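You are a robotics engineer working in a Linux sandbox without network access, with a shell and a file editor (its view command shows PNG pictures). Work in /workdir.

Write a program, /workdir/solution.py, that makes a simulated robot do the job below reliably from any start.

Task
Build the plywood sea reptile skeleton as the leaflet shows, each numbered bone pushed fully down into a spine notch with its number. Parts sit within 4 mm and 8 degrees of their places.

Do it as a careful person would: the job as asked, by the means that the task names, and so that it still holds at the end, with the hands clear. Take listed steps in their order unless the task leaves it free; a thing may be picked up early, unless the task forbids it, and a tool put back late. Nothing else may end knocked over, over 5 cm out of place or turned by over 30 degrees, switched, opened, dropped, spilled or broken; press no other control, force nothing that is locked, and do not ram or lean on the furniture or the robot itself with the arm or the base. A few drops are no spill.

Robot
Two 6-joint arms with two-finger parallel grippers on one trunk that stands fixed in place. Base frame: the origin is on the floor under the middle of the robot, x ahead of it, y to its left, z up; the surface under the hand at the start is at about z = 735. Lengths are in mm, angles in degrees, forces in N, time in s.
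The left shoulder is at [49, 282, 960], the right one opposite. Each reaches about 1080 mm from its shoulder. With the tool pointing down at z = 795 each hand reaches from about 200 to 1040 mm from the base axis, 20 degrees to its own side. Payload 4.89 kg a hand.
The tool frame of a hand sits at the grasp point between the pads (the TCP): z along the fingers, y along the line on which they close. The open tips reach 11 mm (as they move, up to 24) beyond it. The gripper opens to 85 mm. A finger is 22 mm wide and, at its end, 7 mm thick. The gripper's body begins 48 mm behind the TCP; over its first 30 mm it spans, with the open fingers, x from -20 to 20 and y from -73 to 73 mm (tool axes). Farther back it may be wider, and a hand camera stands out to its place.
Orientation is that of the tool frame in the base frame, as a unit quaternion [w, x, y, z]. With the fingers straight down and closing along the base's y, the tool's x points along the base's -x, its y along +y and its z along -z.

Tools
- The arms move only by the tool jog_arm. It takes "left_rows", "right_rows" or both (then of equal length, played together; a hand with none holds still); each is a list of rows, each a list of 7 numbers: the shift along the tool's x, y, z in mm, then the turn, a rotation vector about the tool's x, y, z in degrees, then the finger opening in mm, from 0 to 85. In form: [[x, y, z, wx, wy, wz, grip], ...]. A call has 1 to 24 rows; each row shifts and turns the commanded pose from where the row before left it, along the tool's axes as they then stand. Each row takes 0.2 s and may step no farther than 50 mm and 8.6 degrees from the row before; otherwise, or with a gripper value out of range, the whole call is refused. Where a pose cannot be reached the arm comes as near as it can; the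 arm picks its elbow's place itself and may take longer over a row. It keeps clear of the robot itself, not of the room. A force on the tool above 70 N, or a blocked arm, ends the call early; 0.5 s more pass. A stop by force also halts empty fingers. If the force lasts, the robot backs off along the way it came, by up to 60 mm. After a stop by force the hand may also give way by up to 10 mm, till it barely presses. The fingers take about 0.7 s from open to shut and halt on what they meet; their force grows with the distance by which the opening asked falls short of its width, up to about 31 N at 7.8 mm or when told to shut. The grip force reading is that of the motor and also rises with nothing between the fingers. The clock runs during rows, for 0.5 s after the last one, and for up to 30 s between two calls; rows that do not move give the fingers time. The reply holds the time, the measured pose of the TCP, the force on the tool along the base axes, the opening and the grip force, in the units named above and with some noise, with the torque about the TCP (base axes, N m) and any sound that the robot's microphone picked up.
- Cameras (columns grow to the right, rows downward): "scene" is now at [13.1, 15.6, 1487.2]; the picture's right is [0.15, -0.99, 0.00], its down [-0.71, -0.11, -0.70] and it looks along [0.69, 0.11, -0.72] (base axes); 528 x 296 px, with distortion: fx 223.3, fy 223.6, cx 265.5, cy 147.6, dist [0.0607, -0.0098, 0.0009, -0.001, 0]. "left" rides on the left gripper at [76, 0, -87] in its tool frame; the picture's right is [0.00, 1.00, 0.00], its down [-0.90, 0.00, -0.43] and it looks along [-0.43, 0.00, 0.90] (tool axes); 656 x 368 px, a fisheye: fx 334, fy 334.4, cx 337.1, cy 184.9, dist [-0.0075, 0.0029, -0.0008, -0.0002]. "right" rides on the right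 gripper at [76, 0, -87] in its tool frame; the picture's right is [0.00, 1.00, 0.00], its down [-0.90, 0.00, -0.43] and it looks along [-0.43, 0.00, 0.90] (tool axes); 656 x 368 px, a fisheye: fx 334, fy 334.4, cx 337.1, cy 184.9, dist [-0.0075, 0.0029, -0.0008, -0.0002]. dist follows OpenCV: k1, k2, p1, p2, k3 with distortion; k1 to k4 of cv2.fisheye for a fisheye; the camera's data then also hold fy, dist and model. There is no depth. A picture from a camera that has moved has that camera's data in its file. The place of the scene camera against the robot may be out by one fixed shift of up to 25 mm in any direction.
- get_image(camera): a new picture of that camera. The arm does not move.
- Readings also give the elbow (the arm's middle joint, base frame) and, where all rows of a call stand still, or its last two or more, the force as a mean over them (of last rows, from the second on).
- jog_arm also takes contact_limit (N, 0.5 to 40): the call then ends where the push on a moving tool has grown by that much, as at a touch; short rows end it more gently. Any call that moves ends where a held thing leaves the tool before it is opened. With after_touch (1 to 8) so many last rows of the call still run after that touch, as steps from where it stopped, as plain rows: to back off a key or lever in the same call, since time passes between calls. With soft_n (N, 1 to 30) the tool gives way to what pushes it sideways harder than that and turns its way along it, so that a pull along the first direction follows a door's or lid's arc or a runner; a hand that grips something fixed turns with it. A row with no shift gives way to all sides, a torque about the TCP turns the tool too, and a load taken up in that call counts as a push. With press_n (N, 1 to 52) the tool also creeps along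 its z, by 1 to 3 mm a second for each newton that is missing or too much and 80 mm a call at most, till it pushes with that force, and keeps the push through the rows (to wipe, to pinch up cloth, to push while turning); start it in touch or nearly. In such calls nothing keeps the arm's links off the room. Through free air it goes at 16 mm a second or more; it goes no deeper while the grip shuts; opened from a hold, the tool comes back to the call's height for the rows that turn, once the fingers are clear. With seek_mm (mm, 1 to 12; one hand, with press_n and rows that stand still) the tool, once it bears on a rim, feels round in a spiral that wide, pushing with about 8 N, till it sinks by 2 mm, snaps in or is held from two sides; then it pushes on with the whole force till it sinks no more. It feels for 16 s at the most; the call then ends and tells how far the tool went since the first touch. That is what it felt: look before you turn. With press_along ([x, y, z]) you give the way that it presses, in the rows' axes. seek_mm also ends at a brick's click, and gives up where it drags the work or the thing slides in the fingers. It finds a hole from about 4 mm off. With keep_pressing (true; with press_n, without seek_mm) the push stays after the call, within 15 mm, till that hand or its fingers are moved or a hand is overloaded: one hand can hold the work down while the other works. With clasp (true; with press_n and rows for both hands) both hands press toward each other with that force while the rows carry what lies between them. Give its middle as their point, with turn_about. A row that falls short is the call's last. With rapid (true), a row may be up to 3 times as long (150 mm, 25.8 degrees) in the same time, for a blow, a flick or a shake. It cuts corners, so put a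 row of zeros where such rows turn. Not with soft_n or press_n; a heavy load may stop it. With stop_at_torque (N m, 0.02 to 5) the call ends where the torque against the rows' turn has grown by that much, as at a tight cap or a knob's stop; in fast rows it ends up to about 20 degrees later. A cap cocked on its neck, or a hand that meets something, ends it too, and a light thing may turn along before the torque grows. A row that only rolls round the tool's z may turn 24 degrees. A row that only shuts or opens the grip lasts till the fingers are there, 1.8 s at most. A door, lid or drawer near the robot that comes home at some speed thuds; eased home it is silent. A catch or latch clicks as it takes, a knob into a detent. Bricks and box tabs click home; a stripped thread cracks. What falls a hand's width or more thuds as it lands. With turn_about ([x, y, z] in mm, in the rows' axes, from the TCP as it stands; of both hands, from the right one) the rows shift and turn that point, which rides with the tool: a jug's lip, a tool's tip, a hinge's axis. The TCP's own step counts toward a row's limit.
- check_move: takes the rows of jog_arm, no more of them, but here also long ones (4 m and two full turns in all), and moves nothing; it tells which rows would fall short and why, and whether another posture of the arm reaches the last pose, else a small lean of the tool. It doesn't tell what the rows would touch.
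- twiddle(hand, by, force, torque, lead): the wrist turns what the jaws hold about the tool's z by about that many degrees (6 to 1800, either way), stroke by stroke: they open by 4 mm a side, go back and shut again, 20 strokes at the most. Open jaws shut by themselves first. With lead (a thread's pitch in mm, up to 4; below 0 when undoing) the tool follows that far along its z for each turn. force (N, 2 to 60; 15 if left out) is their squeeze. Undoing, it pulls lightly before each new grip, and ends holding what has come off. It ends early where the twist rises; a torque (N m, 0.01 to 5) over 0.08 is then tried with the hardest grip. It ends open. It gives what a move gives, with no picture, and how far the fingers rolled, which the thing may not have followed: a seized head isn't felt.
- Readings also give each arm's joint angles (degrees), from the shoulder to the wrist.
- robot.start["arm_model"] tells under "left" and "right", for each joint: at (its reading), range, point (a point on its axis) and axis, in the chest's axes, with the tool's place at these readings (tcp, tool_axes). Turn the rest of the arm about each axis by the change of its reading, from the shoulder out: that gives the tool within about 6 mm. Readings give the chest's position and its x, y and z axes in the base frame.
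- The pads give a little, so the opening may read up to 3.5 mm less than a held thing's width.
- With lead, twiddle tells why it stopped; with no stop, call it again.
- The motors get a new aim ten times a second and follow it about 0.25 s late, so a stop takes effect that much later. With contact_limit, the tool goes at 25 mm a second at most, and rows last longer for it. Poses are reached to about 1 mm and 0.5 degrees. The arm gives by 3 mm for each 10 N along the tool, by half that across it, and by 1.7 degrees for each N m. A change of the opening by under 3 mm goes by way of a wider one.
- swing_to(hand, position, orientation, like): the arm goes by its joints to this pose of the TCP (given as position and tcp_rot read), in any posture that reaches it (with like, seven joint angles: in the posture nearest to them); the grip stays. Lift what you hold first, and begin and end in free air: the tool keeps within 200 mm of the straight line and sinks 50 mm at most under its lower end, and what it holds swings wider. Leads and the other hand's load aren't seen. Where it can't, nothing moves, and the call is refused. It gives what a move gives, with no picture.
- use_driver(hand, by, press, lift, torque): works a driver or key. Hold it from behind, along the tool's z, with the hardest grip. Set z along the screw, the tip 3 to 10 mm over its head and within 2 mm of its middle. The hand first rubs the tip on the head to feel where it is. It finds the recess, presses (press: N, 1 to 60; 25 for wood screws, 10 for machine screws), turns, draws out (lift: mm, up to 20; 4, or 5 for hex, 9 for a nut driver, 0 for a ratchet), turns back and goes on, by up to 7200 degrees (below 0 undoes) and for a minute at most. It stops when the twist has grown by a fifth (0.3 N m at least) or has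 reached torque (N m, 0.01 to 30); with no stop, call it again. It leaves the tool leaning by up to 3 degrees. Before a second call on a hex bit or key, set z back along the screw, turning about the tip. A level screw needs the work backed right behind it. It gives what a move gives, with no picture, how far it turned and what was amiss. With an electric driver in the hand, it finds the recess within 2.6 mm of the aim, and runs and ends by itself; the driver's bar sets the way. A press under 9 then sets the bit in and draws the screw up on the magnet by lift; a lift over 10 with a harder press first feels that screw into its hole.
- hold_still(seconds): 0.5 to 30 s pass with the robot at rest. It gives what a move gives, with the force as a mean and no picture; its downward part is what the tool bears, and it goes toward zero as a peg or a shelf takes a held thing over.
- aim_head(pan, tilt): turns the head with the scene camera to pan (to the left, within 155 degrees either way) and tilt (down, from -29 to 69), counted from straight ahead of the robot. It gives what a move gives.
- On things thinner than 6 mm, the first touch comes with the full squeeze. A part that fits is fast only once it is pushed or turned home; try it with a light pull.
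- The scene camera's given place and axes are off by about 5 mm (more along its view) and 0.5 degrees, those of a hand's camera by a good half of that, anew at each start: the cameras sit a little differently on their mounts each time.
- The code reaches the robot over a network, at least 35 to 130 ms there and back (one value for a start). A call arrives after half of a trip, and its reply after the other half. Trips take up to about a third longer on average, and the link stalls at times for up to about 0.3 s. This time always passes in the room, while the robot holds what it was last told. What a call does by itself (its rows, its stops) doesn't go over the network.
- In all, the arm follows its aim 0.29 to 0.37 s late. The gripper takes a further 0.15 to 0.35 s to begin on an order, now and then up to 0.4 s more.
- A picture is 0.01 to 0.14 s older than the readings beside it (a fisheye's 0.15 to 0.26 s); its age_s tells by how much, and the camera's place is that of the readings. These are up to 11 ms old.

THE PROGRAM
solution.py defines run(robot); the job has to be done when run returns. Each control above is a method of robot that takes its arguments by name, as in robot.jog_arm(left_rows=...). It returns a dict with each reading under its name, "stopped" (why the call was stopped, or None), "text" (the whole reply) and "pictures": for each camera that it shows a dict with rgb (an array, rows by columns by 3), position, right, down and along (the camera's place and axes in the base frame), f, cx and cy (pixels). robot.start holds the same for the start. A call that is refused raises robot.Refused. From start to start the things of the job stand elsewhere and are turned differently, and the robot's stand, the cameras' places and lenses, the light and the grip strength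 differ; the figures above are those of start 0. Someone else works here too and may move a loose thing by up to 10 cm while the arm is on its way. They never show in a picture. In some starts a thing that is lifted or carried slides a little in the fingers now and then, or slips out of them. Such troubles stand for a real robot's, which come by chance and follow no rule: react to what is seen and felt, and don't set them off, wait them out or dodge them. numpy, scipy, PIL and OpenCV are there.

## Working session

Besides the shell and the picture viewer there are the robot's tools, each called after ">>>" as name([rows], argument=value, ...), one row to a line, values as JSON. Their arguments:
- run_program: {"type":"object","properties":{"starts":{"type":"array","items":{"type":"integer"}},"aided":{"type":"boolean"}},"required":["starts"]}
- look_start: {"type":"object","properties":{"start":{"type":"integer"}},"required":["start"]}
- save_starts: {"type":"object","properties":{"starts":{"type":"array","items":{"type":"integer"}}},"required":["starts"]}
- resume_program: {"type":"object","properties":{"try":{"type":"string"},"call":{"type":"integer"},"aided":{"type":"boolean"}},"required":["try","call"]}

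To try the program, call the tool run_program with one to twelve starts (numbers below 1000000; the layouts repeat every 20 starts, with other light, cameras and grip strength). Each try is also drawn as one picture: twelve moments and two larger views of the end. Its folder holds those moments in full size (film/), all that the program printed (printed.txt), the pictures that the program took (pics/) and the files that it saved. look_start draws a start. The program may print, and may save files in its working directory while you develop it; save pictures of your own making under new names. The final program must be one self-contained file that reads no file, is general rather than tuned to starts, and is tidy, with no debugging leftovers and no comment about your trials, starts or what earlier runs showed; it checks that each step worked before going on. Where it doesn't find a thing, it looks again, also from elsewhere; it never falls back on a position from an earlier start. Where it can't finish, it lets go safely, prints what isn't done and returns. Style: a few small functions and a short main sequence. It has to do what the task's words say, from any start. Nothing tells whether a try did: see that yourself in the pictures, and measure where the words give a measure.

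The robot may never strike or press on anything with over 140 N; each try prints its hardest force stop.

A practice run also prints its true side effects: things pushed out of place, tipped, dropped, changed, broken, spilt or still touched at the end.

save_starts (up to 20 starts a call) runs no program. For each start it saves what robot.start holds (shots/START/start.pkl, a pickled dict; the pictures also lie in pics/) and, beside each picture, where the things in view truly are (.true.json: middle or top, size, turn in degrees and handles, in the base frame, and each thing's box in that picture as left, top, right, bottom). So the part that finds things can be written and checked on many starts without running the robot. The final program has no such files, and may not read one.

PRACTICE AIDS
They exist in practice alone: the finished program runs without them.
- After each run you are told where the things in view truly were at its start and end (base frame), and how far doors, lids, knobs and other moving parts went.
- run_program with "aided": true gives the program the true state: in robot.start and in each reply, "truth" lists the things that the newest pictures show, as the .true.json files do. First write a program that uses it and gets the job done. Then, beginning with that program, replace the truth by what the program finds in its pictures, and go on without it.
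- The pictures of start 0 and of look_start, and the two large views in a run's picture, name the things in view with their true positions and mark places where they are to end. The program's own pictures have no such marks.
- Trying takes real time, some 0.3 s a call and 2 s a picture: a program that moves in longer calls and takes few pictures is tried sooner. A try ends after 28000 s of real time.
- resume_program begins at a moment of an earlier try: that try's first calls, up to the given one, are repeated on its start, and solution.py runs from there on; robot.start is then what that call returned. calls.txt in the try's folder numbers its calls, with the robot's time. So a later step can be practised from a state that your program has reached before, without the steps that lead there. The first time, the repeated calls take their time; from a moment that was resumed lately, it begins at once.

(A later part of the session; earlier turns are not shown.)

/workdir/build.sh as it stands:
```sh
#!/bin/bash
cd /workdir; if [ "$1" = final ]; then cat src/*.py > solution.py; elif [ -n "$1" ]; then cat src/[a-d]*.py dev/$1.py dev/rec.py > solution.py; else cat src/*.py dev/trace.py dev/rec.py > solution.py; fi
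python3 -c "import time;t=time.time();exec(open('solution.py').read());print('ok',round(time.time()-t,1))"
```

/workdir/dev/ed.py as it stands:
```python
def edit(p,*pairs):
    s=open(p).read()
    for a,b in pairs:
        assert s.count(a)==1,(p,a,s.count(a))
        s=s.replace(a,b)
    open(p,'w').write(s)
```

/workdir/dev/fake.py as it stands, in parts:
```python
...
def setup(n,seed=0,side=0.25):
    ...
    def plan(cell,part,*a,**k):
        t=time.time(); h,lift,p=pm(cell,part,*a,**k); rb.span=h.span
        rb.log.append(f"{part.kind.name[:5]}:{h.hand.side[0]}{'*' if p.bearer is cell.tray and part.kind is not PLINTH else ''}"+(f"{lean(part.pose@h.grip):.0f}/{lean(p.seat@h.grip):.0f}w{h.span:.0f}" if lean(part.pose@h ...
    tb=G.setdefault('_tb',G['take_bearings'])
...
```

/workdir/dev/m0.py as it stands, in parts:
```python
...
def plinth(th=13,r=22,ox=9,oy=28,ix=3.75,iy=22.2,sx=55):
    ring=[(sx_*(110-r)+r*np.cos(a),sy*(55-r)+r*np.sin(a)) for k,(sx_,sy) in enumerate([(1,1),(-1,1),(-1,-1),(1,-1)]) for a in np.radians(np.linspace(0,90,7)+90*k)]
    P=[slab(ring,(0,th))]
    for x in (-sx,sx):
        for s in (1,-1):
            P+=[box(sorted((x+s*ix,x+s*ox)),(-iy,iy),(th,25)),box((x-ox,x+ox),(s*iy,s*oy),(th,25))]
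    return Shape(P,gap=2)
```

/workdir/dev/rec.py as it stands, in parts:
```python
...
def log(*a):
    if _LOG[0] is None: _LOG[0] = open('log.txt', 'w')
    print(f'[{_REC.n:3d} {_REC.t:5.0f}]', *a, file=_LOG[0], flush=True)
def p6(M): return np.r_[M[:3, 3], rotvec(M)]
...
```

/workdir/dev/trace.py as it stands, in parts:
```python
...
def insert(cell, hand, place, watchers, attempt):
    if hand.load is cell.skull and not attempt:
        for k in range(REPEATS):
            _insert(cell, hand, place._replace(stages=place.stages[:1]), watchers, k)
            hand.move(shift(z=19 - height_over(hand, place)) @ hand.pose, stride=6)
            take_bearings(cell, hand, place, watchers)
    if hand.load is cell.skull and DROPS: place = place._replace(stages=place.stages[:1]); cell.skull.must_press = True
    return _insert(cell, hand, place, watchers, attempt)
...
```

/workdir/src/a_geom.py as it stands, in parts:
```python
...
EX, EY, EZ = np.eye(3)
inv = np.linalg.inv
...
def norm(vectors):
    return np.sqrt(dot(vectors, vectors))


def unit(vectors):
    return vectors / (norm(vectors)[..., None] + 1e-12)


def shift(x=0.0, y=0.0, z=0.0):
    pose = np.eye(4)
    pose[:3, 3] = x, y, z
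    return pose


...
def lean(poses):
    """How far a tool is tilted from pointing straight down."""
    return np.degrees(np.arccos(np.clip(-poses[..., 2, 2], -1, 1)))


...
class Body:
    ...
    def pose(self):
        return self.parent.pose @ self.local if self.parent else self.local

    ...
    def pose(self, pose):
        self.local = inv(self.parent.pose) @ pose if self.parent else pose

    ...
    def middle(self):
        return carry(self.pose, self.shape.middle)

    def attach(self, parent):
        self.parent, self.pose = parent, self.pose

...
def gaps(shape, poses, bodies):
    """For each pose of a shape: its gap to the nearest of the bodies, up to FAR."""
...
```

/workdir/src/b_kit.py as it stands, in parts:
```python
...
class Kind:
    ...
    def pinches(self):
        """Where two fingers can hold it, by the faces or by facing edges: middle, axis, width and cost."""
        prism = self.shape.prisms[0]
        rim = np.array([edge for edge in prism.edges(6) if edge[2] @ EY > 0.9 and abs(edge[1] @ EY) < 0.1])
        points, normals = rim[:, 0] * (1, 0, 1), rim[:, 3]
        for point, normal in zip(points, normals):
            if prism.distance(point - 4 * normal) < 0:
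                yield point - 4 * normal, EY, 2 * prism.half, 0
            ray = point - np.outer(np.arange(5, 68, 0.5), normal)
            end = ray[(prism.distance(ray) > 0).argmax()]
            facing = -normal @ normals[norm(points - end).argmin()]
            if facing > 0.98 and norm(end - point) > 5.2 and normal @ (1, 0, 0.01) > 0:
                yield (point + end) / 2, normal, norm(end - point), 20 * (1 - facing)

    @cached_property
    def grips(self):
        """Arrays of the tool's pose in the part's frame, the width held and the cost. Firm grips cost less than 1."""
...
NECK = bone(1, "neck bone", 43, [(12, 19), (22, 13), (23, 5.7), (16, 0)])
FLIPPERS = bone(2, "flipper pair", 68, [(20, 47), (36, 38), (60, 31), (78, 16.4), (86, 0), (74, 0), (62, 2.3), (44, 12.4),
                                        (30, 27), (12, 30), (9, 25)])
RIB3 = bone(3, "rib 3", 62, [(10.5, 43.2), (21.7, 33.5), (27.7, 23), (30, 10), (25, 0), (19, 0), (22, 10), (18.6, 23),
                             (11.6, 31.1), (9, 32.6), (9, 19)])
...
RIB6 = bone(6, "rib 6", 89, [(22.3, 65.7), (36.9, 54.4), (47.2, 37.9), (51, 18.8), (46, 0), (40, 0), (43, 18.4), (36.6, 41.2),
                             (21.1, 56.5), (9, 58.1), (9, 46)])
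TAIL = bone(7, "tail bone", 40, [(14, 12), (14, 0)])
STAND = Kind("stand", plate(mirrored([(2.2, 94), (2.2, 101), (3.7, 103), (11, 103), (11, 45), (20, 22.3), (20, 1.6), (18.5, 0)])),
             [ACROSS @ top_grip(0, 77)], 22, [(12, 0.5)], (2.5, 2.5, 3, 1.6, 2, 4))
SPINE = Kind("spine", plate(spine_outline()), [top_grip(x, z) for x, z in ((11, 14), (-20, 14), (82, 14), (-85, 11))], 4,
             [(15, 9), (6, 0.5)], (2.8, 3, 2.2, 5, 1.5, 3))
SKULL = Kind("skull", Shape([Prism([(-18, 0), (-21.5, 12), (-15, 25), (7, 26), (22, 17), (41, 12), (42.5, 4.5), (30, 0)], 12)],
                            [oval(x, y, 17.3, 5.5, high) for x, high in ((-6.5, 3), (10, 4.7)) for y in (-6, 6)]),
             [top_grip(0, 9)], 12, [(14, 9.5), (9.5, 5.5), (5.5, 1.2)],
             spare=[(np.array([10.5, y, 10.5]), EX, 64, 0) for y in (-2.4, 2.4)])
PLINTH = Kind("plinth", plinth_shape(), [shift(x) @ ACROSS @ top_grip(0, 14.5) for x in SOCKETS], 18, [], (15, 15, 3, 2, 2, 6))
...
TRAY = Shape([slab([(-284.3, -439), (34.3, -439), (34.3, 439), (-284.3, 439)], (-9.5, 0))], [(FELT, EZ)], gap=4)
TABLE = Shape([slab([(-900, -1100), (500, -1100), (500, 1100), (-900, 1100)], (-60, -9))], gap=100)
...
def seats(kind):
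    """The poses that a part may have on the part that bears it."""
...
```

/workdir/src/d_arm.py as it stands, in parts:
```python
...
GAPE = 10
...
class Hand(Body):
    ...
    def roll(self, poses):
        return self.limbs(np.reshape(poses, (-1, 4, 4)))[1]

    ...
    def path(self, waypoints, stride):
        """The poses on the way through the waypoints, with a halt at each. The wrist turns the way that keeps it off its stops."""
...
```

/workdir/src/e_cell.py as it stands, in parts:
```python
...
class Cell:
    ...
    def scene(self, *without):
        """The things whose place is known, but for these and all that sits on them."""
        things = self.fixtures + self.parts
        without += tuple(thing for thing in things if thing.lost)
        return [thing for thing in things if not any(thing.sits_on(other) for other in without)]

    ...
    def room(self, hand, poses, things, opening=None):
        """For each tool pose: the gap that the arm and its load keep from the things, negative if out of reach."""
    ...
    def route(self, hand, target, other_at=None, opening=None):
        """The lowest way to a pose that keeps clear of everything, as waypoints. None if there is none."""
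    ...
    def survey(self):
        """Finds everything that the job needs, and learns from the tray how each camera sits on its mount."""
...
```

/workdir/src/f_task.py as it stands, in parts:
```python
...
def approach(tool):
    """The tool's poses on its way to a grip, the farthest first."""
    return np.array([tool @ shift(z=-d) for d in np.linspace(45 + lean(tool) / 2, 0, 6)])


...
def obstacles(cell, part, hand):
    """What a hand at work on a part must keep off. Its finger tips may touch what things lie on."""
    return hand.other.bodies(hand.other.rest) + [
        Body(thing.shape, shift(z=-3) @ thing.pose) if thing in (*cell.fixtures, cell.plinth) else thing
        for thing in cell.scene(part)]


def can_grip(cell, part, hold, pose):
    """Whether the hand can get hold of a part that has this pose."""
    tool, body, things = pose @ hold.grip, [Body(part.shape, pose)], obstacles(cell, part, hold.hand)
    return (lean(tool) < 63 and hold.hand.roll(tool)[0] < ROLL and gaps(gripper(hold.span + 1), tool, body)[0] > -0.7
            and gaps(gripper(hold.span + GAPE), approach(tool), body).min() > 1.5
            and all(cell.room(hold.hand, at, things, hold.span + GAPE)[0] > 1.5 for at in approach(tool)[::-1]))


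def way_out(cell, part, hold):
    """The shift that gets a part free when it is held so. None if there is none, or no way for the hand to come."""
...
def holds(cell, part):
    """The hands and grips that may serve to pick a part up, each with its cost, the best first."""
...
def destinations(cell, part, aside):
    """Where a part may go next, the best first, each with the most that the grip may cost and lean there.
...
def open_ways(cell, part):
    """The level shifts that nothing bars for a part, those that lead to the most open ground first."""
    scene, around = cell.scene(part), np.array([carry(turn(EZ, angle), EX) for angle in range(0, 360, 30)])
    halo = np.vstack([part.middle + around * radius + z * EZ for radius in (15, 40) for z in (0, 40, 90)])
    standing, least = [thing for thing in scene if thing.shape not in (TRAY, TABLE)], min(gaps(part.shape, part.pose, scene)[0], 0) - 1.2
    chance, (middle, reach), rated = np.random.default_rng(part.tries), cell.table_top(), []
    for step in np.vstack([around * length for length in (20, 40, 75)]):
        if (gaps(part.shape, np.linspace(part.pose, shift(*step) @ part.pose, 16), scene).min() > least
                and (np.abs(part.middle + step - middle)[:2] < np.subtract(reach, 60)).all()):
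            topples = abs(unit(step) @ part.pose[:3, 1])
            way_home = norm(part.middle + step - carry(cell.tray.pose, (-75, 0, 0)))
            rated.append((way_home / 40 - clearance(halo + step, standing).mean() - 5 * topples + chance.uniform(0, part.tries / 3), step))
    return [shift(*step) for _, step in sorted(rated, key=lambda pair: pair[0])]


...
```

```bash
cd /workdir && python3 - <<'E'
import sys; sys.path.insert(0,'dev')
from ed import edit
edit('dev/fake.py',("""t=time.time(); h,lift,p=pm(cell,part,*a,**k); rb.span=h.span
""","""t=time.time(); r=pm(cell,part,*a,**k)
        if r is None: rb.log.append(f'NOPLAN {part.kind.name} {p6(inv(cell.tray.pose)@part.pose).round()}'); print(rb.log); return None
        h,lift,p=r; rb.span=h.span
"""))
E
(T=300 ./py dev/fake.py 3 > /tmp/a.txt 2>&1 &); T=300 ./py dev/fake.py 7 > /tmp/b.txt 2>&1; sleep 5; cut -c1-900 /tmp/a.txt /tmp/b.txt | tail -20
```

```text
The skeleton is built.
3 [skull [-371. -191.   -9.    0.    0.   41.]] plint:l stand:l stand:l spine:r rib 5:r rib 5:r rib 6:r rib 3:r rib 3:l rib 4:r rib 4:r flipp:l flipp:l tail :r tail :l neck :r neck :l neck :l skull:r sim 655 pics 188 calls 544 cpu 42
['[skull [-327. -374.   -3.  -85.   36.  -36.]]', 'plint:r', 'stand:l', 'stand:l', 'spine:r', 'rib 5:r', 'rib 5:r', 'rib 6:r', 'rib 3:r', 'rib 3:l', 'rib 4:r', 'rib 4:r', 'flipp:l', 'flipp:l', 'tail :r', 'tail :l', 'neck :r', 'neck :l', 'neck :l', 'NOPLAN skull [-327. -374.   -3.  -85.   36.  -36.]']
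['[skull [-327. -374.   -3.  -85.   36.  -36.]]', 'plint:r', 'stand:l', 'stand:l', 'spine:r', 'rib 5:r', 'rib 5:r', 'rib 6:r', 'rib 3:r', 'rib 3:l', 'rib 4:r', 'rib 4:r', 'flipp:l', 'flipp:l', 'tail :r', 'tail :l', 'neck :r', 'neck :l', 'neck :l', 'NOPLAN skull [-327. -374.   -3.  -85.   36.  -36.]', 'NOPLAN skull [-326. -299.   -3.  -85.   36.  -36.]']
['[skull [-327. -374.   -3.  -85.   36.  -36.]]', 'plint:r', 'stand:l', 'stand:l', 'spine:r', 'rib 5:r', 'rib 5:r', 'rib 6:r', 'rib 3:r', 'rib 3:l', 'rib 4:r', 'rib 4:r', 'flipp:l', 'flipp:l', 'tail :r', 'tail :l', 'neck :r', 'neck :l', 'neck :l', 'NOPLAN skull [-327. -374.   -3.  -85.   36.  -36.]', 'NOPLAN skull [-326. -299.   -3.  -85.   36.  -36.]', 'NOPLAN skull [-325. -224.   -3.  -85.   36.  -36.]']
['[skull [-327. -374.   -3.  -85.   36.  -36.]]', 'plint:r', 'stand:l', 'stand:l', 'spine:r', 'rib 5:r', 'rib 5:r', 'rib 6:r', 'rib 3:r', 'rib 3:l', 'rib 4:r', 'rib 4:r', 'flipp:l', 'flipp:l', 'tail :r', 'tail :l', 'neck :r', 'neck :l', 'neck :l', 'NOPLAN skull [-327. -374.   -3.  -85.   36.  -36.]', 'NOPLAN skull [-326. -299.   -3.  -85.   36.  -36.]', 'NOPLAN skull [-325. -224.   -3.  -85.   36.  -36.]', 'NOPLAN skull [-324. -184.   -3.  -85.   36.  -36.]']
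['[skull [-327. -374.   -3.  -85.   36.  -36.]]', 'plint:r', 'stand:l', 'stand:l', 'spine:r', 'rib 5:r', 'rib 5:r', 'rib 6:r', 'rib 3:r', 'rib 3:l', 'rib 4:r', 'rib 4:r', 'flipp:l', 'flipp:l', 'tail :r', 'tail :l', 'neck :r', 'neck :l', 'neck :l', 'NOPLAN skull [-327. -374.   -3.  -85.   36.  -36.]', 'NOPLAN skull [-326. -299.   -3.  -85.   36.  -36.]', 'NOPLAN skull [-325. -224.   -3.  -85.   36.  -36.]', 'NOPLAN skull [-324. -184.   -3.  -85.   36.  -36.]', 'NOPLAN skull [-324. -144.   -3.  -85.   36.  -36.]']
```

```bash
cd /workdir && cat > dev/t54.py <<'E'
from fake import *
rb=setup(7); cell=Cell(rb); cell.survey(); part=cell.skull
for h in cell.hands: h.local=h.rest
print(p6(cell.tray.pose),p6(part.pose), p6(cell.plinth.pose))
cell.plinth.attach(cell.tray); cell.plinth.local=seats(PLINTH)[0]; cell.plinth.placed=True
cell.spine.attach(cell.plinth); cell.spine.local=seats(SPINE)[0]; cell.spine.placed=True
part.tries=1
opts=holds(cell,part); print(len(opts), sorted({round(h.span) for c,h in opts}))
g=[(c,h) for c,h in opts if can_grip(cell,part,h,part.pose)]; print(len(g), sorted({round(h.span) for c,h in g}))
for c,h in g[:10]: print(c,h.hand.side,h.span,lean(part.pose@h.grip),way_out(cell,part,h) is not None)
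for places,a,b in destinations(cell,part,False): print(len(places.seat),a,b)
print(sorted({(round(s),) for m,a,s,c in SKULL.pinches()}))
E
./py dev/t54.py
```

```text
[785.09 -75.   744.     0.     0.     0.76] [ 463.19 -453.21  741.    -84.98   34.99  -34.99] [438.  -74.  740.7   0.    0.   71. ]
57 [64]
6 [64]
2.057759078170545 right 64.0 15.000000000213891 False
2.057759078170545 right 64.0 15.000000000213891 False
2.557759078170545 right 64.0 15.000000000213891 False
2.557759078170545 right 64.0 15.000000000213891 False
2.557759078170545 right 64.0 30.00000000009925 False
2.557759078170545 right 64.0 30.00000000009925 False
1 1 10
46 9 63
34 9 63
1 9 100
96 9 63
[(12,)]
```

```bash
cd /workdir && cat >> dev/t54.py <<'E'
for c,hold in g[:6]:
    hand,tool=hold.hand,part.pose@hold.grip
    print(p6(tool),'roll',hand.roll(tool),'route',cell.route(hand, approach(tool)[0], hand.other.rest, hold.span + GAPE) is not None)
    steps=np.array([shift(z=d) for d in range(0,60,4)])
    print(gaps(part.shape, steps @ part.pose, cell.scene(part)), cell.room(hand, steps @ tool, obstacles(cell, part, hand), hold.span))
E
./py dev/t54.py | tail -12
```

```text
[ 475.36 -455.85  757.6   -63.82  153.18    8.4 ] roll [77.67] route True
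[ 0.    4.    4.88  4.88  7.   11.   15.   19.   23.   25.   25.   25.   25.   25.   25.  ] [-0.5   3.5   5.8   8.85 12.85 16.85 17.88 17.9  17.65 18.07 17.65 18.24 18.57 21.22 24.42]
[ 475.36 -455.85  757.6  -159.67  -66.52  -21.02] roll [102.33] route True
[ 0.    4.    4.88  4.88  7.   11.   15.   19.   23.   25.   25.   25.   25.   25.   25.  ] [-0.5   3.5   5.8   8.85 12.85 16.85 18.18 17.9  17.95 18.07 17.95 18.54 18.8  21.22 24.42]
[ 481.43 -449.73  760.22  -63.82  153.18    8.4 ] roll [76.28] route True
[ 0.    4.    4.88  4.88  7.   11.   15.   19.   23.   25.   25.   25.   25.   25.   25.  ] [-0.25  3.47  7.47 11.47 13.19 13.89 13.44 13.84 13.58 13.84 13.13 14.16 17.04 18.44 18.44]
[ 481.43 -449.73  760.22 -159.67  -66.52  -21.02] roll [103.72] route True
[ 0.    4.    4.88  4.88  7.   11.   15.   19.   23.   25.   25.   25.   25.   25.   25.  ] [-0.25  3.47  7.47 11.47 13.19 13.89 13.44 13.84 13.61 13.84 13.25 14.16 17.04 18.44 18.44]
[ 478.25 -452.94  760.89  -58.28  139.9    15.62] roll [86.69] route True
[ 0.    4.    4.88  4.88  7.   11.   15.   19.   23.   25.   25.   25.   25.   25.   25.  ] [-0.77  3.2   5.99  9.32 12.08 14.53 14.66 14.32 13.78 15.17 18.52 19.43 19.43 19.43 21.92]
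[ 478.25 -452.94  760.89 -151.06  -62.93  -40.48] roll [93.31] route True
[ 0.    4.    4.88  4.88  7.   11.   15.   19.   23.   25.   25.   25.   25.   25.   25.  ] [-0.77  3.2   5.99  9.32 12.08 14.53 14.75 14.37 13.95 15.17 18.52 19.43 19.43 19.43 21.92]
```

```bash
cd /workdir && python3 - <<'E'
import sys; sys.path.insert(0,'dev')
from ed import edit
edit('src/b_kit.py',("""            facing = -normal @ normals[norm(points - end).argmin()]
            if facing > 0.98 and norm(end - point) > 5.2 and normal @ (1, 0, 0.01) > 0:
                yield (point + end) / 2, normal, norm(end - point), 20 * (1 - facing)
""","""            opposite = normals[norm(points - end).argmin()]
            facing, axis = -normal @ opposite, unit(normal - opposite)
            if facing > 0.98 and norm(end - point) > 5.2 and axis @ (1, 0, 0.01) > 0:
                yield (point + end) / 2, axis, norm(end - point), 20 * (1 - facing)
"""))
edit('src/f_task.py',("""    standing, least = [thing for thing in scene if thing.shape not in (TRAY, TABLE)], min(gaps(part.shape, part.pose, scene)[0], 0) - 1.2
""","""    ground = (TRAY, TABLE) if part.middle[2] > cell.tray.pose[2, 3] else (TABLE,)
    standing, least = [thing for thing in scene if thing.shape not in ground], min(gaps(part.shape, part.pose, scene)[0], 0) - 1.2
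"""))
E
cat > /tmp/p.py <<'E'
import sys; sys.path.insert(0,'/workdir/dev')
from vis import *
for k in (SKULL,NECK,TAIL,RIB3,RIB6,FLIPPERS,STAND,SPINE): print(k.name,len(k.grips[0]),[(round(s),tuple(a[::2].round(2))) for m,a,s,c in k.pinches() if a is not EY][:0],sorted({round(s) for m,a,s,c in k.pinches()}))
E
./py /tmp/p.py; ./py dev/t54.py | head -12;  T=300 ./py dev/fake.py 7 | cut -c1-900 | tail
```

```text
skull 8930 [] [12, 25, 26]
neck bone 10658 [] [4, 14, 20, 21, 28]
tail bone 9506 [] [4, 12, 14, 28]
rib 3 20738 [] [4, 6, 7, 8, 9, 14, 28]
rib 6 29090 [] [4, 6, 7, 8, 9, 14, 28]
flipper pair 24194 [] [4, 14, 22, 23, 24, 28]
stand 17570 [] [4, 9, 22, 40]
spine 73736 [] [4, 15, 16, 18, 19, 20, 21, 22, 23, 24, 25, 26, 27, 28, 29, 30, 31, 32, 34, 35, 36]
[785.09 -75.   744.     0.     0.     0.76] [ 463.19 -453.21  741.    -84.98   34.99  -34.99] [438.  -74.  740.7   0.    0.   71. ]
209 [25, 26, 64]
99 [25, 26, 64]
2.1456291957953297 right 25.999999999999456 15.000000000213843 True
2.1456291957953297 right 25.999999999999456 8.102757220463912e-05 True
2.24562919579533 right 25.999999999999456 8.102757220463912e-05 True
2.1456291957953297 right 25.999999999999456 8.102757220463912e-05 True
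2.1456291957953297 right 25.999999999999456 15.000000000213843 True
2.24562919579533 right 25.999999999999456 15.000000000213843 True
2.1456291957953297 right 25.999999999999456 15.000000000213843 True
2.445649620141162 right 25.499999999999467 8.102757220463912e-05 True
2.24562919579533 right 25.999999999999456 15.000000000213843 True
The skeleton is built.
7 [skull [-327. -374.   -3.  -85.   36.  -36.]] plint:r stand:l stand:l spine:r rib 5:r rib 5:r rib 6:r rib 3:r rib 3:l rib 4:r rib 4:r flipp:l flipp:l tail :r tail :l neck :r neck :l neck :l skull:r*15/15w26(38s) skull:l*30/60w64(7s) skull:l sim 704 pics 200 calls 591 cpu 79Traceback (most recent call last):
  File "/workdir/dev/t54.py", line 10, in <module>
    for c,h in g[:10]: print(c,h.hand.side,h.span,lean(part.pose@h.grip),way_out(cell,part,h) is not None)
                       ~~~~~^^^^^^^^^^^^^^^^^^^^^^^^^^^^^^^^^^^^^^^^^^^^^^^^^^^^^^^^^^^^^^^^^^^^^^^^^^^^^^
BrokenPipeError: [Errno 32] Broken pipe
```

```bash
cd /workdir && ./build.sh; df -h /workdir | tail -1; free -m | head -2
```

```text
ok 1.1
/dev/vda        252G  5.8G   76G   8% /
               total        used        free      shared  buff/cache   available
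Mem:            3984         412        3516          13         296        3572
```

>>> run_program(starts=[40,53,55,28,32,11,22], aided=true)

```text
start 40: the program ran to its end; ended at 2270 s after 1436 calls; force stops 0; side effects: none; picture: runs/018_start40/film.png
truly, at the start (base frame, mm): dark plinth middle [687.0, 156.0, 756.0], turned -97.0 degrees; forked stand middle [854.0, 381.0, 795.0], turned -90.0 degrees; forked stand middle [854.0, 466.0, 795.0], turned -90.0 degrees; long spine middle [853.0, 87.0, 788.0], turned -90.0 degrees; neck bone middle [602.0, -218.0, 765.0], turned -90.0 degrees; neck bone middle [604.0, 467.0, 765.0], turned -90.0 degrees; neck bone middle [664.0, 372.0, 765.0], turned -90.0 degrees; flipper pair middle [789.0, 422.0, 778.0], turned -90.0 degrees; flipper pair middle [724.0, 422.0, 778.0], turned -90.0 degrees; smallest rib middle [662.0, -308.0, 775.0], turned -90.0 degrees; smallest rib middle [664.0, 467.0, 775.0], turned -90.0 degrees; small rib middle [727.0, -208.0, 779.0], turned -90.0 degrees; small rib middle [792.0, -303.0, 779.0], turned -90.0 degrees; large rib middle [727.0, -303.0, 784.0], turned -90.0 degrees; large rib middle [852.0, -199.0, 784.0], turned -90.0 degrees; largest rib middle [792.0, -194.0, 788.0], turned -90.0 degrees
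truly, at the end (base frame, mm): dark plinth middle [640.0, 82.0, 756.0], turned -91.0 degrees; forked stand middle [640.0, 27.0, 808.0], turned 0.0 degrees; forked stand middle [641.0, 137.0, 808.0], turned 180.0 degrees; long spine middle [640.0, 88.0, 888.0], turned -91.0 degrees; neck bone middle [642.0, 221.0, 896.0], turned 0.0 degrees; neck bone middle [642.0, 245.0, 906.0], turned 180.0 degrees; neck bone middle [642.0, 198.0, 885.0], turned 0.0 degrees; flipper pair middle [641.0, 172.0, 865.0], turned 179.0 degrees; flipper pair middle [639.0, -8.0, 859.0], turned 179.0 degrees; smallest rib middle [641.0, 148.0, 865.0], turned 0.0 degrees; smallest rib middle [639.0, 15.0, 864.0], turned 179.0 degrees; small rib middle [641.0, 126.0, 862.0], turned 0.0 degrees; small rib middle [640.0, 38.0, 861.0], turned -1.0 degrees; large rib middle [640.0, 60.0, 858.0], turned 179.0 degrees; large rib middle [641.0, 104.0, 858.0], turned -1.0 degrees; largest rib middle [640.0, 82.0, 854.0], turned 0.0 degrees
Trouble: the stand slipped out of the left hand
Trouble: the stand slipped out of the left hand
Trouble: the rib 5 slipped out of the right hand
Trouble: the rib 5 slipped out of the right hand
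Trouble: the rib 3 slipped out of the left hand
Trouble: the neck bone slipped out of the right hand
Trouble: the neck bone slipped out of the left hand
The skeleton is built.

start 53: the program ran to its end; ended at 1435 s after 1050 calls; force stops 0; side effects: none; picture: runs/018_start53/film.png
truly, at the start (base frame, mm): dark plinth middle [682.0, -52.0, 756.0], turned -161.0 degrees; forked stand middle [849.0, 305.0, 795.0], turned -90.0 degrees; forked stand middle [849.0, 390.0, 795.0], turned -90.0 degrees; long spine middle [848.0, 11.0, 788.0], turned -90.0 degrees; neck bone middle [596.0, -294.0, 765.0], turned -90.0 degrees; neck bone middle [599.0, 391.0, 765.0], turned -90.0 degrees; neck bone middle [659.0, 296.0, 765.0], turned -90.0 degrees; flipper pair middle [784.0, 345.0, 778.0], turned -90.0 degrees; flipper pair middle [719.0, 345.0, 778.0], turned -90.0 degrees; smallest rib middle [656.0, -384.0, 775.0], turned -90.0 degrees; smallest rib middle [659.0, 391.0, 775.0], turned -90.0 degrees; small rib middle [721.0, -285.0, 779.0], turned -90.0 degrees; small rib middle [786.0, -380.0, 779.0], turned -90.0 degrees; large rib middle [721.0, -380.0, 784.0], turned -90.0 degrees; large rib middle [846.0, -275.0, 784.0], turned -90.0 degrees; largest rib middle [786.0, -270.0, 788.0], turned -90.0 degrees
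truly, at the end (base frame, mm): dark plinth middle [635.0, 5.0, 756.0], turned -90.0 degrees; forked stand middle [635.0, -50.0, 808.0], turned 180.0 degrees; forked stand middle [635.0, 60.0, 808.0], turned 180.0 degrees; long spine middle [635.0, 11.0, 888.0], turned -90.0 degrees; neck bone middle [635.0, 121.0, 885.0], turned 0.0 degrees; neck bone middle [635.0, 169.0, 906.0], turned -179.0 degrees; neck bone middle [635.0, 145.0, 896.0], turned 179.0 degrees; flipper pair middle [635.0, 95.0, 865.0], turned -180.0 degrees; flipper pair middle [635.0, -85.0, 859.0], turned -179.0 degrees; smallest rib middle [635.0, 71.0, 865.0], turned -1.0 degrees; smallest rib middle [635.0, -61.0, 864.0], turned -180.0 degrees; small rib middle [635.0, 49.0, 862.0], turned -1.0 degrees; small rib middle [635.0, -39.0, 861.0], turned 0.0 degrees; large rib middle [635.0, -17.0, 858.0], turned 0.0 degrees; large rib middle [635.0, 27.0, 858.0], turned 0.0 degrees; largest rib middle [635.0, 5.0, 854.0], turned 0.0 degrees
Trouble: the rib 4 slipped out of the right hand
Trouble: the flipper pair slipped out of the left hand
Trouble: the tail bone slipped out of the left hand
The skeleton is built.

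start 55: the program ran to its end; ended at 1514 s after 1058 calls; force stops 0; side effects: none; picture: runs/018_start55/film.png
truly, at the start (base frame, mm): dark plinth middle [470.0, -38.0, 754.0], turned 166.0 degrees; forked stand middle [795.0, 231.0, 795.0], turned -90.0 degrees; forked stand middle [795.0, 316.0, 795.0], turned -90.0 degrees; long spine middle [798.0, -63.0, 788.0], turned -90.0 degrees; neck bone middle [550.0, -371.0, 765.0], turned -90.0 degrees; neck bone middle [545.0, 314.0, 765.0], turned -90.0 degrees; neck bone middle [605.0, 219.0, 765.0], turned -90.0 degrees; flipper pair middle [730.0, 270.0, 778.0], turned -90.0 degrees; flipper pair middle [665.0, 270.0, 778.0], turned -90.0 degrees; smallest rib middle [611.0, -461.0, 775.0], turned -90.0 degrees; smallest rib middle [605.0, 314.0, 775.0], turned -90.0 degrees; small rib middle [675.0, -360.0, 779.0], turned -90.0 degrees; small rib middle [741.0, -455.0, 779.0], turned -90.0 degrees; large rib middle [676.0, -455.0, 784.0], turned -90.0 degrees; large rib middle [800.0, -349.0, 784.0], turned -90.0 degrees; largest rib middle [740.0, -345.0, 788.0], turned -90.0 degrees
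truly, at the end (base frame, mm): dark plinth middle [586.0, -71.0, 756.0], turned 91.0 degrees; forked stand middle [587.0, -126.0, 808.0], turned -179.0 degrees; forked stand middle [586.0, -16.0, 808.0], turned -179.0 degrees; long spine middle [586.0, -65.0, 888.0], turned -89.0 degrees; neck bone middle [584.0, 45.0, 885.0], turned 1.0 degrees; neck bone middle [584.0, 93.0, 906.0], turned -179.0 degrees; neck bone middle [584.0, 69.0, 896.0], turned -179.0 degrees; flipper pair middle [585.0, 19.0, 865.0], turned -179.0 degrees; flipper pair middle [588.0, -161.0, 859.0], turned -179.0 degrees; smallest rib middle [587.0, -137.0, 864.0], turned 1.0 degrees; smallest rib middle [585.0, -5.0, 865.0], turned -180.0 degrees; small rib middle [586.0, -27.0, 862.0], turned 0.0 degrees; small rib middle [587.0, -115.0, 861.0], turned 1.0 degrees; large rib middle [587.0, -93.0, 858.0], turned 1.0 degrees; large rib middle [586.0, -49.0, 858.0], turned 1.0 degrees; largest rib middle [586.0, -71.0, 854.0], turned 1.0 degrees
Trouble: the rib 3 slipped out of the right hand
Trouble: the rib 3 slipped out of the left hand
The skeleton is built.

start 28: the program ran to its end; ended at 1522 s after 1091 calls; force stops 0; side effects: none; picture: runs/018_start28/film.png
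truly, at the start (base frame, mm): dark plinth middle [678.0, 174.0, 756.0], turned -103.0 degrees; forked stand middle [905.0, 400.0, 795.0], turned -90.0 degrees; forked stand middle [905.0, 485.0, 795.0], turned -90.0 degrees; long spine middle [905.0, 106.0, 788.0], turned -90.0 degrees; neck bone middle [655.0, -200.0, 765.0], turned -90.0 degrees; neck bone middle [655.0, 485.0, 765.0], turned -90.0 degrees; neck bone middle [715.0, 390.0, 765.0], turned -90.0 degrees; flipper pair middle [840.0, 440.0, 778.0], turned -90.0 degrees; flipper pair middle [775.0, 440.0, 778.0], turned -90.0 degrees; smallest rib middle [715.0, -290.0, 775.0], turned -90.0 degrees; smallest rib middle [715.0, 485.0, 775.0], turned -90.0 degrees; small rib middle [780.0, -190.0, 779.0], turned -90.0 degrees; small rib middle [845.0, -285.0, 779.0], turned -90.0 degrees; large rib middle [780.0, -285.0, 784.0], turned -90.0 degrees; large rib middle [905.0, -180.0, 784.0], turned -90.0 degrees; largest rib middle [845.0, -175.0, 788.0], turned -90.0 degrees
truly, at the end (base frame, mm): dark plinth middle [692.0, 100.0, 756.0], turned -90.0 degrees; forked stand middle [693.0, 155.0, 808.0], turned 0.0 degrees; forked stand middle [692.0, 45.0, 808.0], turned 180.0 degrees; long spine middle [693.0, 94.0, 888.0], turned 90.0 degrees; neck bone middle [692.0, -16.0, 885.0], turned 0.0 degrees; neck bone middle [691.0, -64.0, 906.0], turned 180.0 degrees; neck bone middle [692.0, -40.0, 896.0], turned -180.0 degrees; flipper pair middle [693.0, 190.0, 859.0], turned 180.0 degrees; flipper pair middle [692.0, 10.0, 865.0], turned 180.0 degrees; smallest rib middle [693.0, 166.0, 864.0], turned 0.0 degrees; smallest rib middle [692.0, 34.0, 865.0], turned 179.0 degrees; small rib middle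 [693.0, 144.0, 861.0], turned 0.0 degrees; small rib middle [692.0, 56.0, 862.0], turned -1.0 degrees; large rib middle [693.0, 78.0, 858.0], turned 0.0 degrees; large rib middle [693.0, 122.0, 858.0], turned 1.0 degrees; largest rib middle [693.0, 100.0, 854.0], turned -1.0 degrees
Trouble: the stand slipped out of the left hand
Trouble: the stand slipped out of the left hand
Trouble: the right hand finds no clear way
Trouble: the spine slipped out of the left hand
Trouble: no hand can get at the spine
Trouble: the rib 4 slipped out of the right hand
The skeleton is built.

start 32: the program ran to its end; ended at 1703 s after 1207 calls; force stops 0; side effects: none; picture: runs/018_start32/film.png
truly, at the start (base frame, mm): dark plinth middle [566.0, 74.0, 756.0], turned -21.0 degrees; forked stand middle [757.0, 349.0, 795.0], turned -90.0 degrees; forked stand middle [758.0, 434.0, 795.0], turned -90.0 degrees; long spine middle [757.0, 55.0, 788.0], turned -90.0 degrees; neck bone middle [506.0, -250.0, 765.0], turned -90.0 degrees; neck bone middle [508.0, 435.0, 765.0], turned -90.0 degrees; neck bone middle [567.0, 339.0, 765.0], turned -90.0 degrees; flipper pair middle [692.0, 389.0, 778.0], turned -90.0 degrees; flipper pair middle [627.0, 389.0, 778.0], turned -90.0 degrees; smallest rib middle [565.0, -341.0, 775.0], turned -90.0 degrees; smallest rib middle [568.0, 434.0, 775.0], turned -90.0 degrees; small rib middle [631.0, -241.0, 779.0], turned -90.0 degrees; small rib middle [695.0, -336.0, 779.0], turned -90.0 degrees; large rib middle [630.0, -336.0, 784.0], turned -90.0 degrees; large rib middle [756.0, -231.0, 784.0], turned -90.0 degrees; largest rib middle [696.0, -226.0, 788.0], turned -90.0 degrees
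truly, at the end (base frame, mm): dark plinth middle [544.0, 50.0, 756.0], turned -90.0 degrees; forked stand middle [544.0, -5.0, 808.0], turned 179.0 degrees; forked stand middle [545.0, 105.0, 808.0], turned 180.0 degrees; long spine middle [544.0, 56.0, 888.0], turned -91.0 degrees; neck bone middle [546.0, 166.0, 885.0], turned -4.0 degrees; neck bone middle [546.0, 214.0, 906.0], turned 179.0 degrees; neck bone middle [546.0, 190.0, 896.0], turned 179.0 degrees; flipper pair middle [545.0, 140.0, 865.0], turned 179.0 degrees; flipper pair middle [543.0, -40.0, 859.0], turned 179.0 degrees; smallest rib middle [543.0, -16.0, 864.0], turned 0.0 degrees; smallest rib middle [545.0, 116.0, 865.0], turned 179.0 degrees; small rib middle [545.0, 94.0, 862.0], turned -1.0 degrees; small rib middle [544.0, 6.0, 861.0], turned 0.0 degrees; large rib middle [544.0, 28.0, 858.0], turned -1.0 degrees; large rib middle [544.0, 72.0, 858.0], turned -1.0 degrees; largest rib middle [544.0, 50.0, 854.0], turned -1.0 degrees
Trouble: the spine does not go in
Trouble: the rib 5 slipped out of the right hand
Trouble: the rib 3 slipped out of the right hand
The skeleton is built.

start 11: the program ran to its end; ended at 1682 s after 1161 calls; force stops 0; side effects: none; picture: runs/018_start11/film.png
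truly, at the start (base frame, mm): dark plinth middle [535.0, 116.0, 756.0], turned -141.0 degrees; forked stand middle [741.0, 319.0, 795.0], turned -90.0 degrees; forked stand middle [741.0, 404.0, 795.0], turned -90.0 degrees; long spine middle [741.0, 25.0, 788.0], turned -90.0 degrees; neck bone middle [491.0, -280.0, 765.0], turned -90.0 degrees; neck bone middle [491.0, 405.0, 765.0], turned -90.0 degrees; neck bone middle [551.0, 310.0, 765.0], turned -90.0 degrees; flipper pair middle [676.0, 359.0, 778.0], turned -90.0 degrees; flipper pair middle [611.0, 360.0, 778.0], turned -90.0 degrees; smallest rib middle [551.0, -370.0, 775.0], turned -90.0 degrees; smallest rib middle [551.0, 405.0, 775.0], turned -90.0 degrees; small rib middle [616.0, -270.0, 779.0], turned -90.0 degrees; small rib middle [681.0, -366.0, 779.0], turned -90.0 degrees; large rib middle [616.0, -365.0, 784.0], turned -90.0 degrees; large rib middle [741.0, -261.0, 784.0], turned -90.0 degrees; largest rib middle [681.0, -256.0, 788.0], turned -90.0 degrees
truly, at the end (base frame, mm): dark plinth middle [528.0, 19.0, 756.0], turned -90.0 degrees; forked stand middle [529.0, 74.0, 808.0], turned 180.0 degrees; forked stand middle [528.0, -36.0, 808.0], turned 180.0 degrees; long spine middle [528.0, 25.0, 888.0], turned -90.0 degrees; neck bone middle [529.0, 135.0, 885.0], turned -1.0 degrees; neck bone middle [530.0, 183.0, 906.0], turned 177.0 degrees; neck bone middle [530.0, 159.0, 896.0], turned 179.0 degrees; flipper pair middle [529.0, 109.0, 865.0], turned 179.0 degrees; flipper pair middle [528.0, -71.0, 859.0], turned 179.0 degrees; smallest rib middle [529.0, 85.0, 865.0], turned 0.0 degrees; smallest rib middle [528.0, -47.0, 864.0], turned 179.0 degrees; small rib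 middle [529.0, 63.0, 862.0], turned 1.0 degrees; small rib middle [528.0, -25.0, 861.0], turned 1.0 degrees; large rib middle [528.0, -3.0, 858.0], turned -1.0 degrees; large rib middle [529.0, 41.0, 858.0], turned -1.0 degrees; largest rib middle [529.0, 19.0, 854.0], turned -1.0 degrees
Trouble: the stand slipped out of the left hand
Trouble: the spine slipped out of the right hand
Trouble: the rib 3 slipped out of the left hand
The skeleton is built.

start 22: the program ran to its end; ended at 1551 s after 1063 calls; force stops 0; side effects: none; picture: runs/018_start22/film.png
truly, at the start (base frame, mm): dark plinth middle [517.0, -41.0, 756.0], turned -152.0 degrees; forked stand middle [737.0, 345.0, 795.0], turned -90.0 degrees; forked stand middle [737.0, 430.0, 795.0], turned -90.0 degrees; long spine middle [737.0, 51.0, 788.0], turned -90.0 degrees; neck bone middle [486.0, -255.0, 765.0], turned -90.0 degrees; neck bone middle [487.0, 430.0, 765.0], turned -90.0 degrees; neck bone middle [547.0, 335.0, 765.0], turned -90.0 degrees; flipper pair middle [672.0, 385.0, 778.0], turned -90.0 degrees; flipper pair middle [607.0, 385.0, 778.0], turned -90.0 degrees; smallest rib middle [546.0, -345.0, 775.0], turned -90.0 degrees; smallest rib middle [547.0, 430.0, 775.0], turned -90.0 degrees; small rib middle [611.0, -245.0, 779.0], turned -90.0 degrees; small rib middle [676.0, -340.0, 779.0], turned -90.0 degrees; large rib middle [611.0, -340.0, 784.0], turned -90.0 degrees; large rib middle [736.0, -235.0, 784.0], turned -90.0 degrees; largest rib middle [676.0, -230.0, 788.0], turned -90.0 degrees
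truly, at the end (base frame, mm): dark plinth middle [524.0, 45.0, 756.0], turned -91.0 degrees; forked stand middle [524.0, -10.0, 808.0], turned 180.0 degrees; forked stand middle [525.0, 100.0, 808.0], turned 180.0 degrees; long spine middle [525.0, 51.0, 888.0], turned -90.0 degrees; neck bone middle [525.0, 161.0, 885.0], turned -1.0 degrees; neck bone middle [525.0, 209.0, 906.0], turned -179.0 degrees; neck bone middle [526.0, 185.0, 896.0], turned 179.0 degrees; flipper pair middle [525.0, 135.0, 865.0], turned 180.0 degrees; flipper pair middle [524.0, -45.0, 859.0], turned 180.0 degrees; smallest rib middle [525.0, 111.0, 865.0], turned -1.0 degrees; smallest rib middle [524.0, -21.0, 864.0], turned 179.0 degrees; small rib middle [524.0, 1.0, 861.0], turned 0.0 degrees; small rib middle [525.0, 89.0, 862.0], turned -1.0 degrees; large rib middle [524.0, 67.0, 858.0], turned 0.0 degrees; large rib middle [524.0, 23.0, 858.0], turned 179.0 degrees; largest rib middle [524.0, 45.0, 854.0], turned 0.0 degrees
Trouble: the spine slipped out of the right hand
Trouble: the rib 5 slipped out of the right hand
Trouble: the rib 5 slipped out of the right hand
Trouble: the rib 4 slipped out of the right hand
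The skeleton is built.
```

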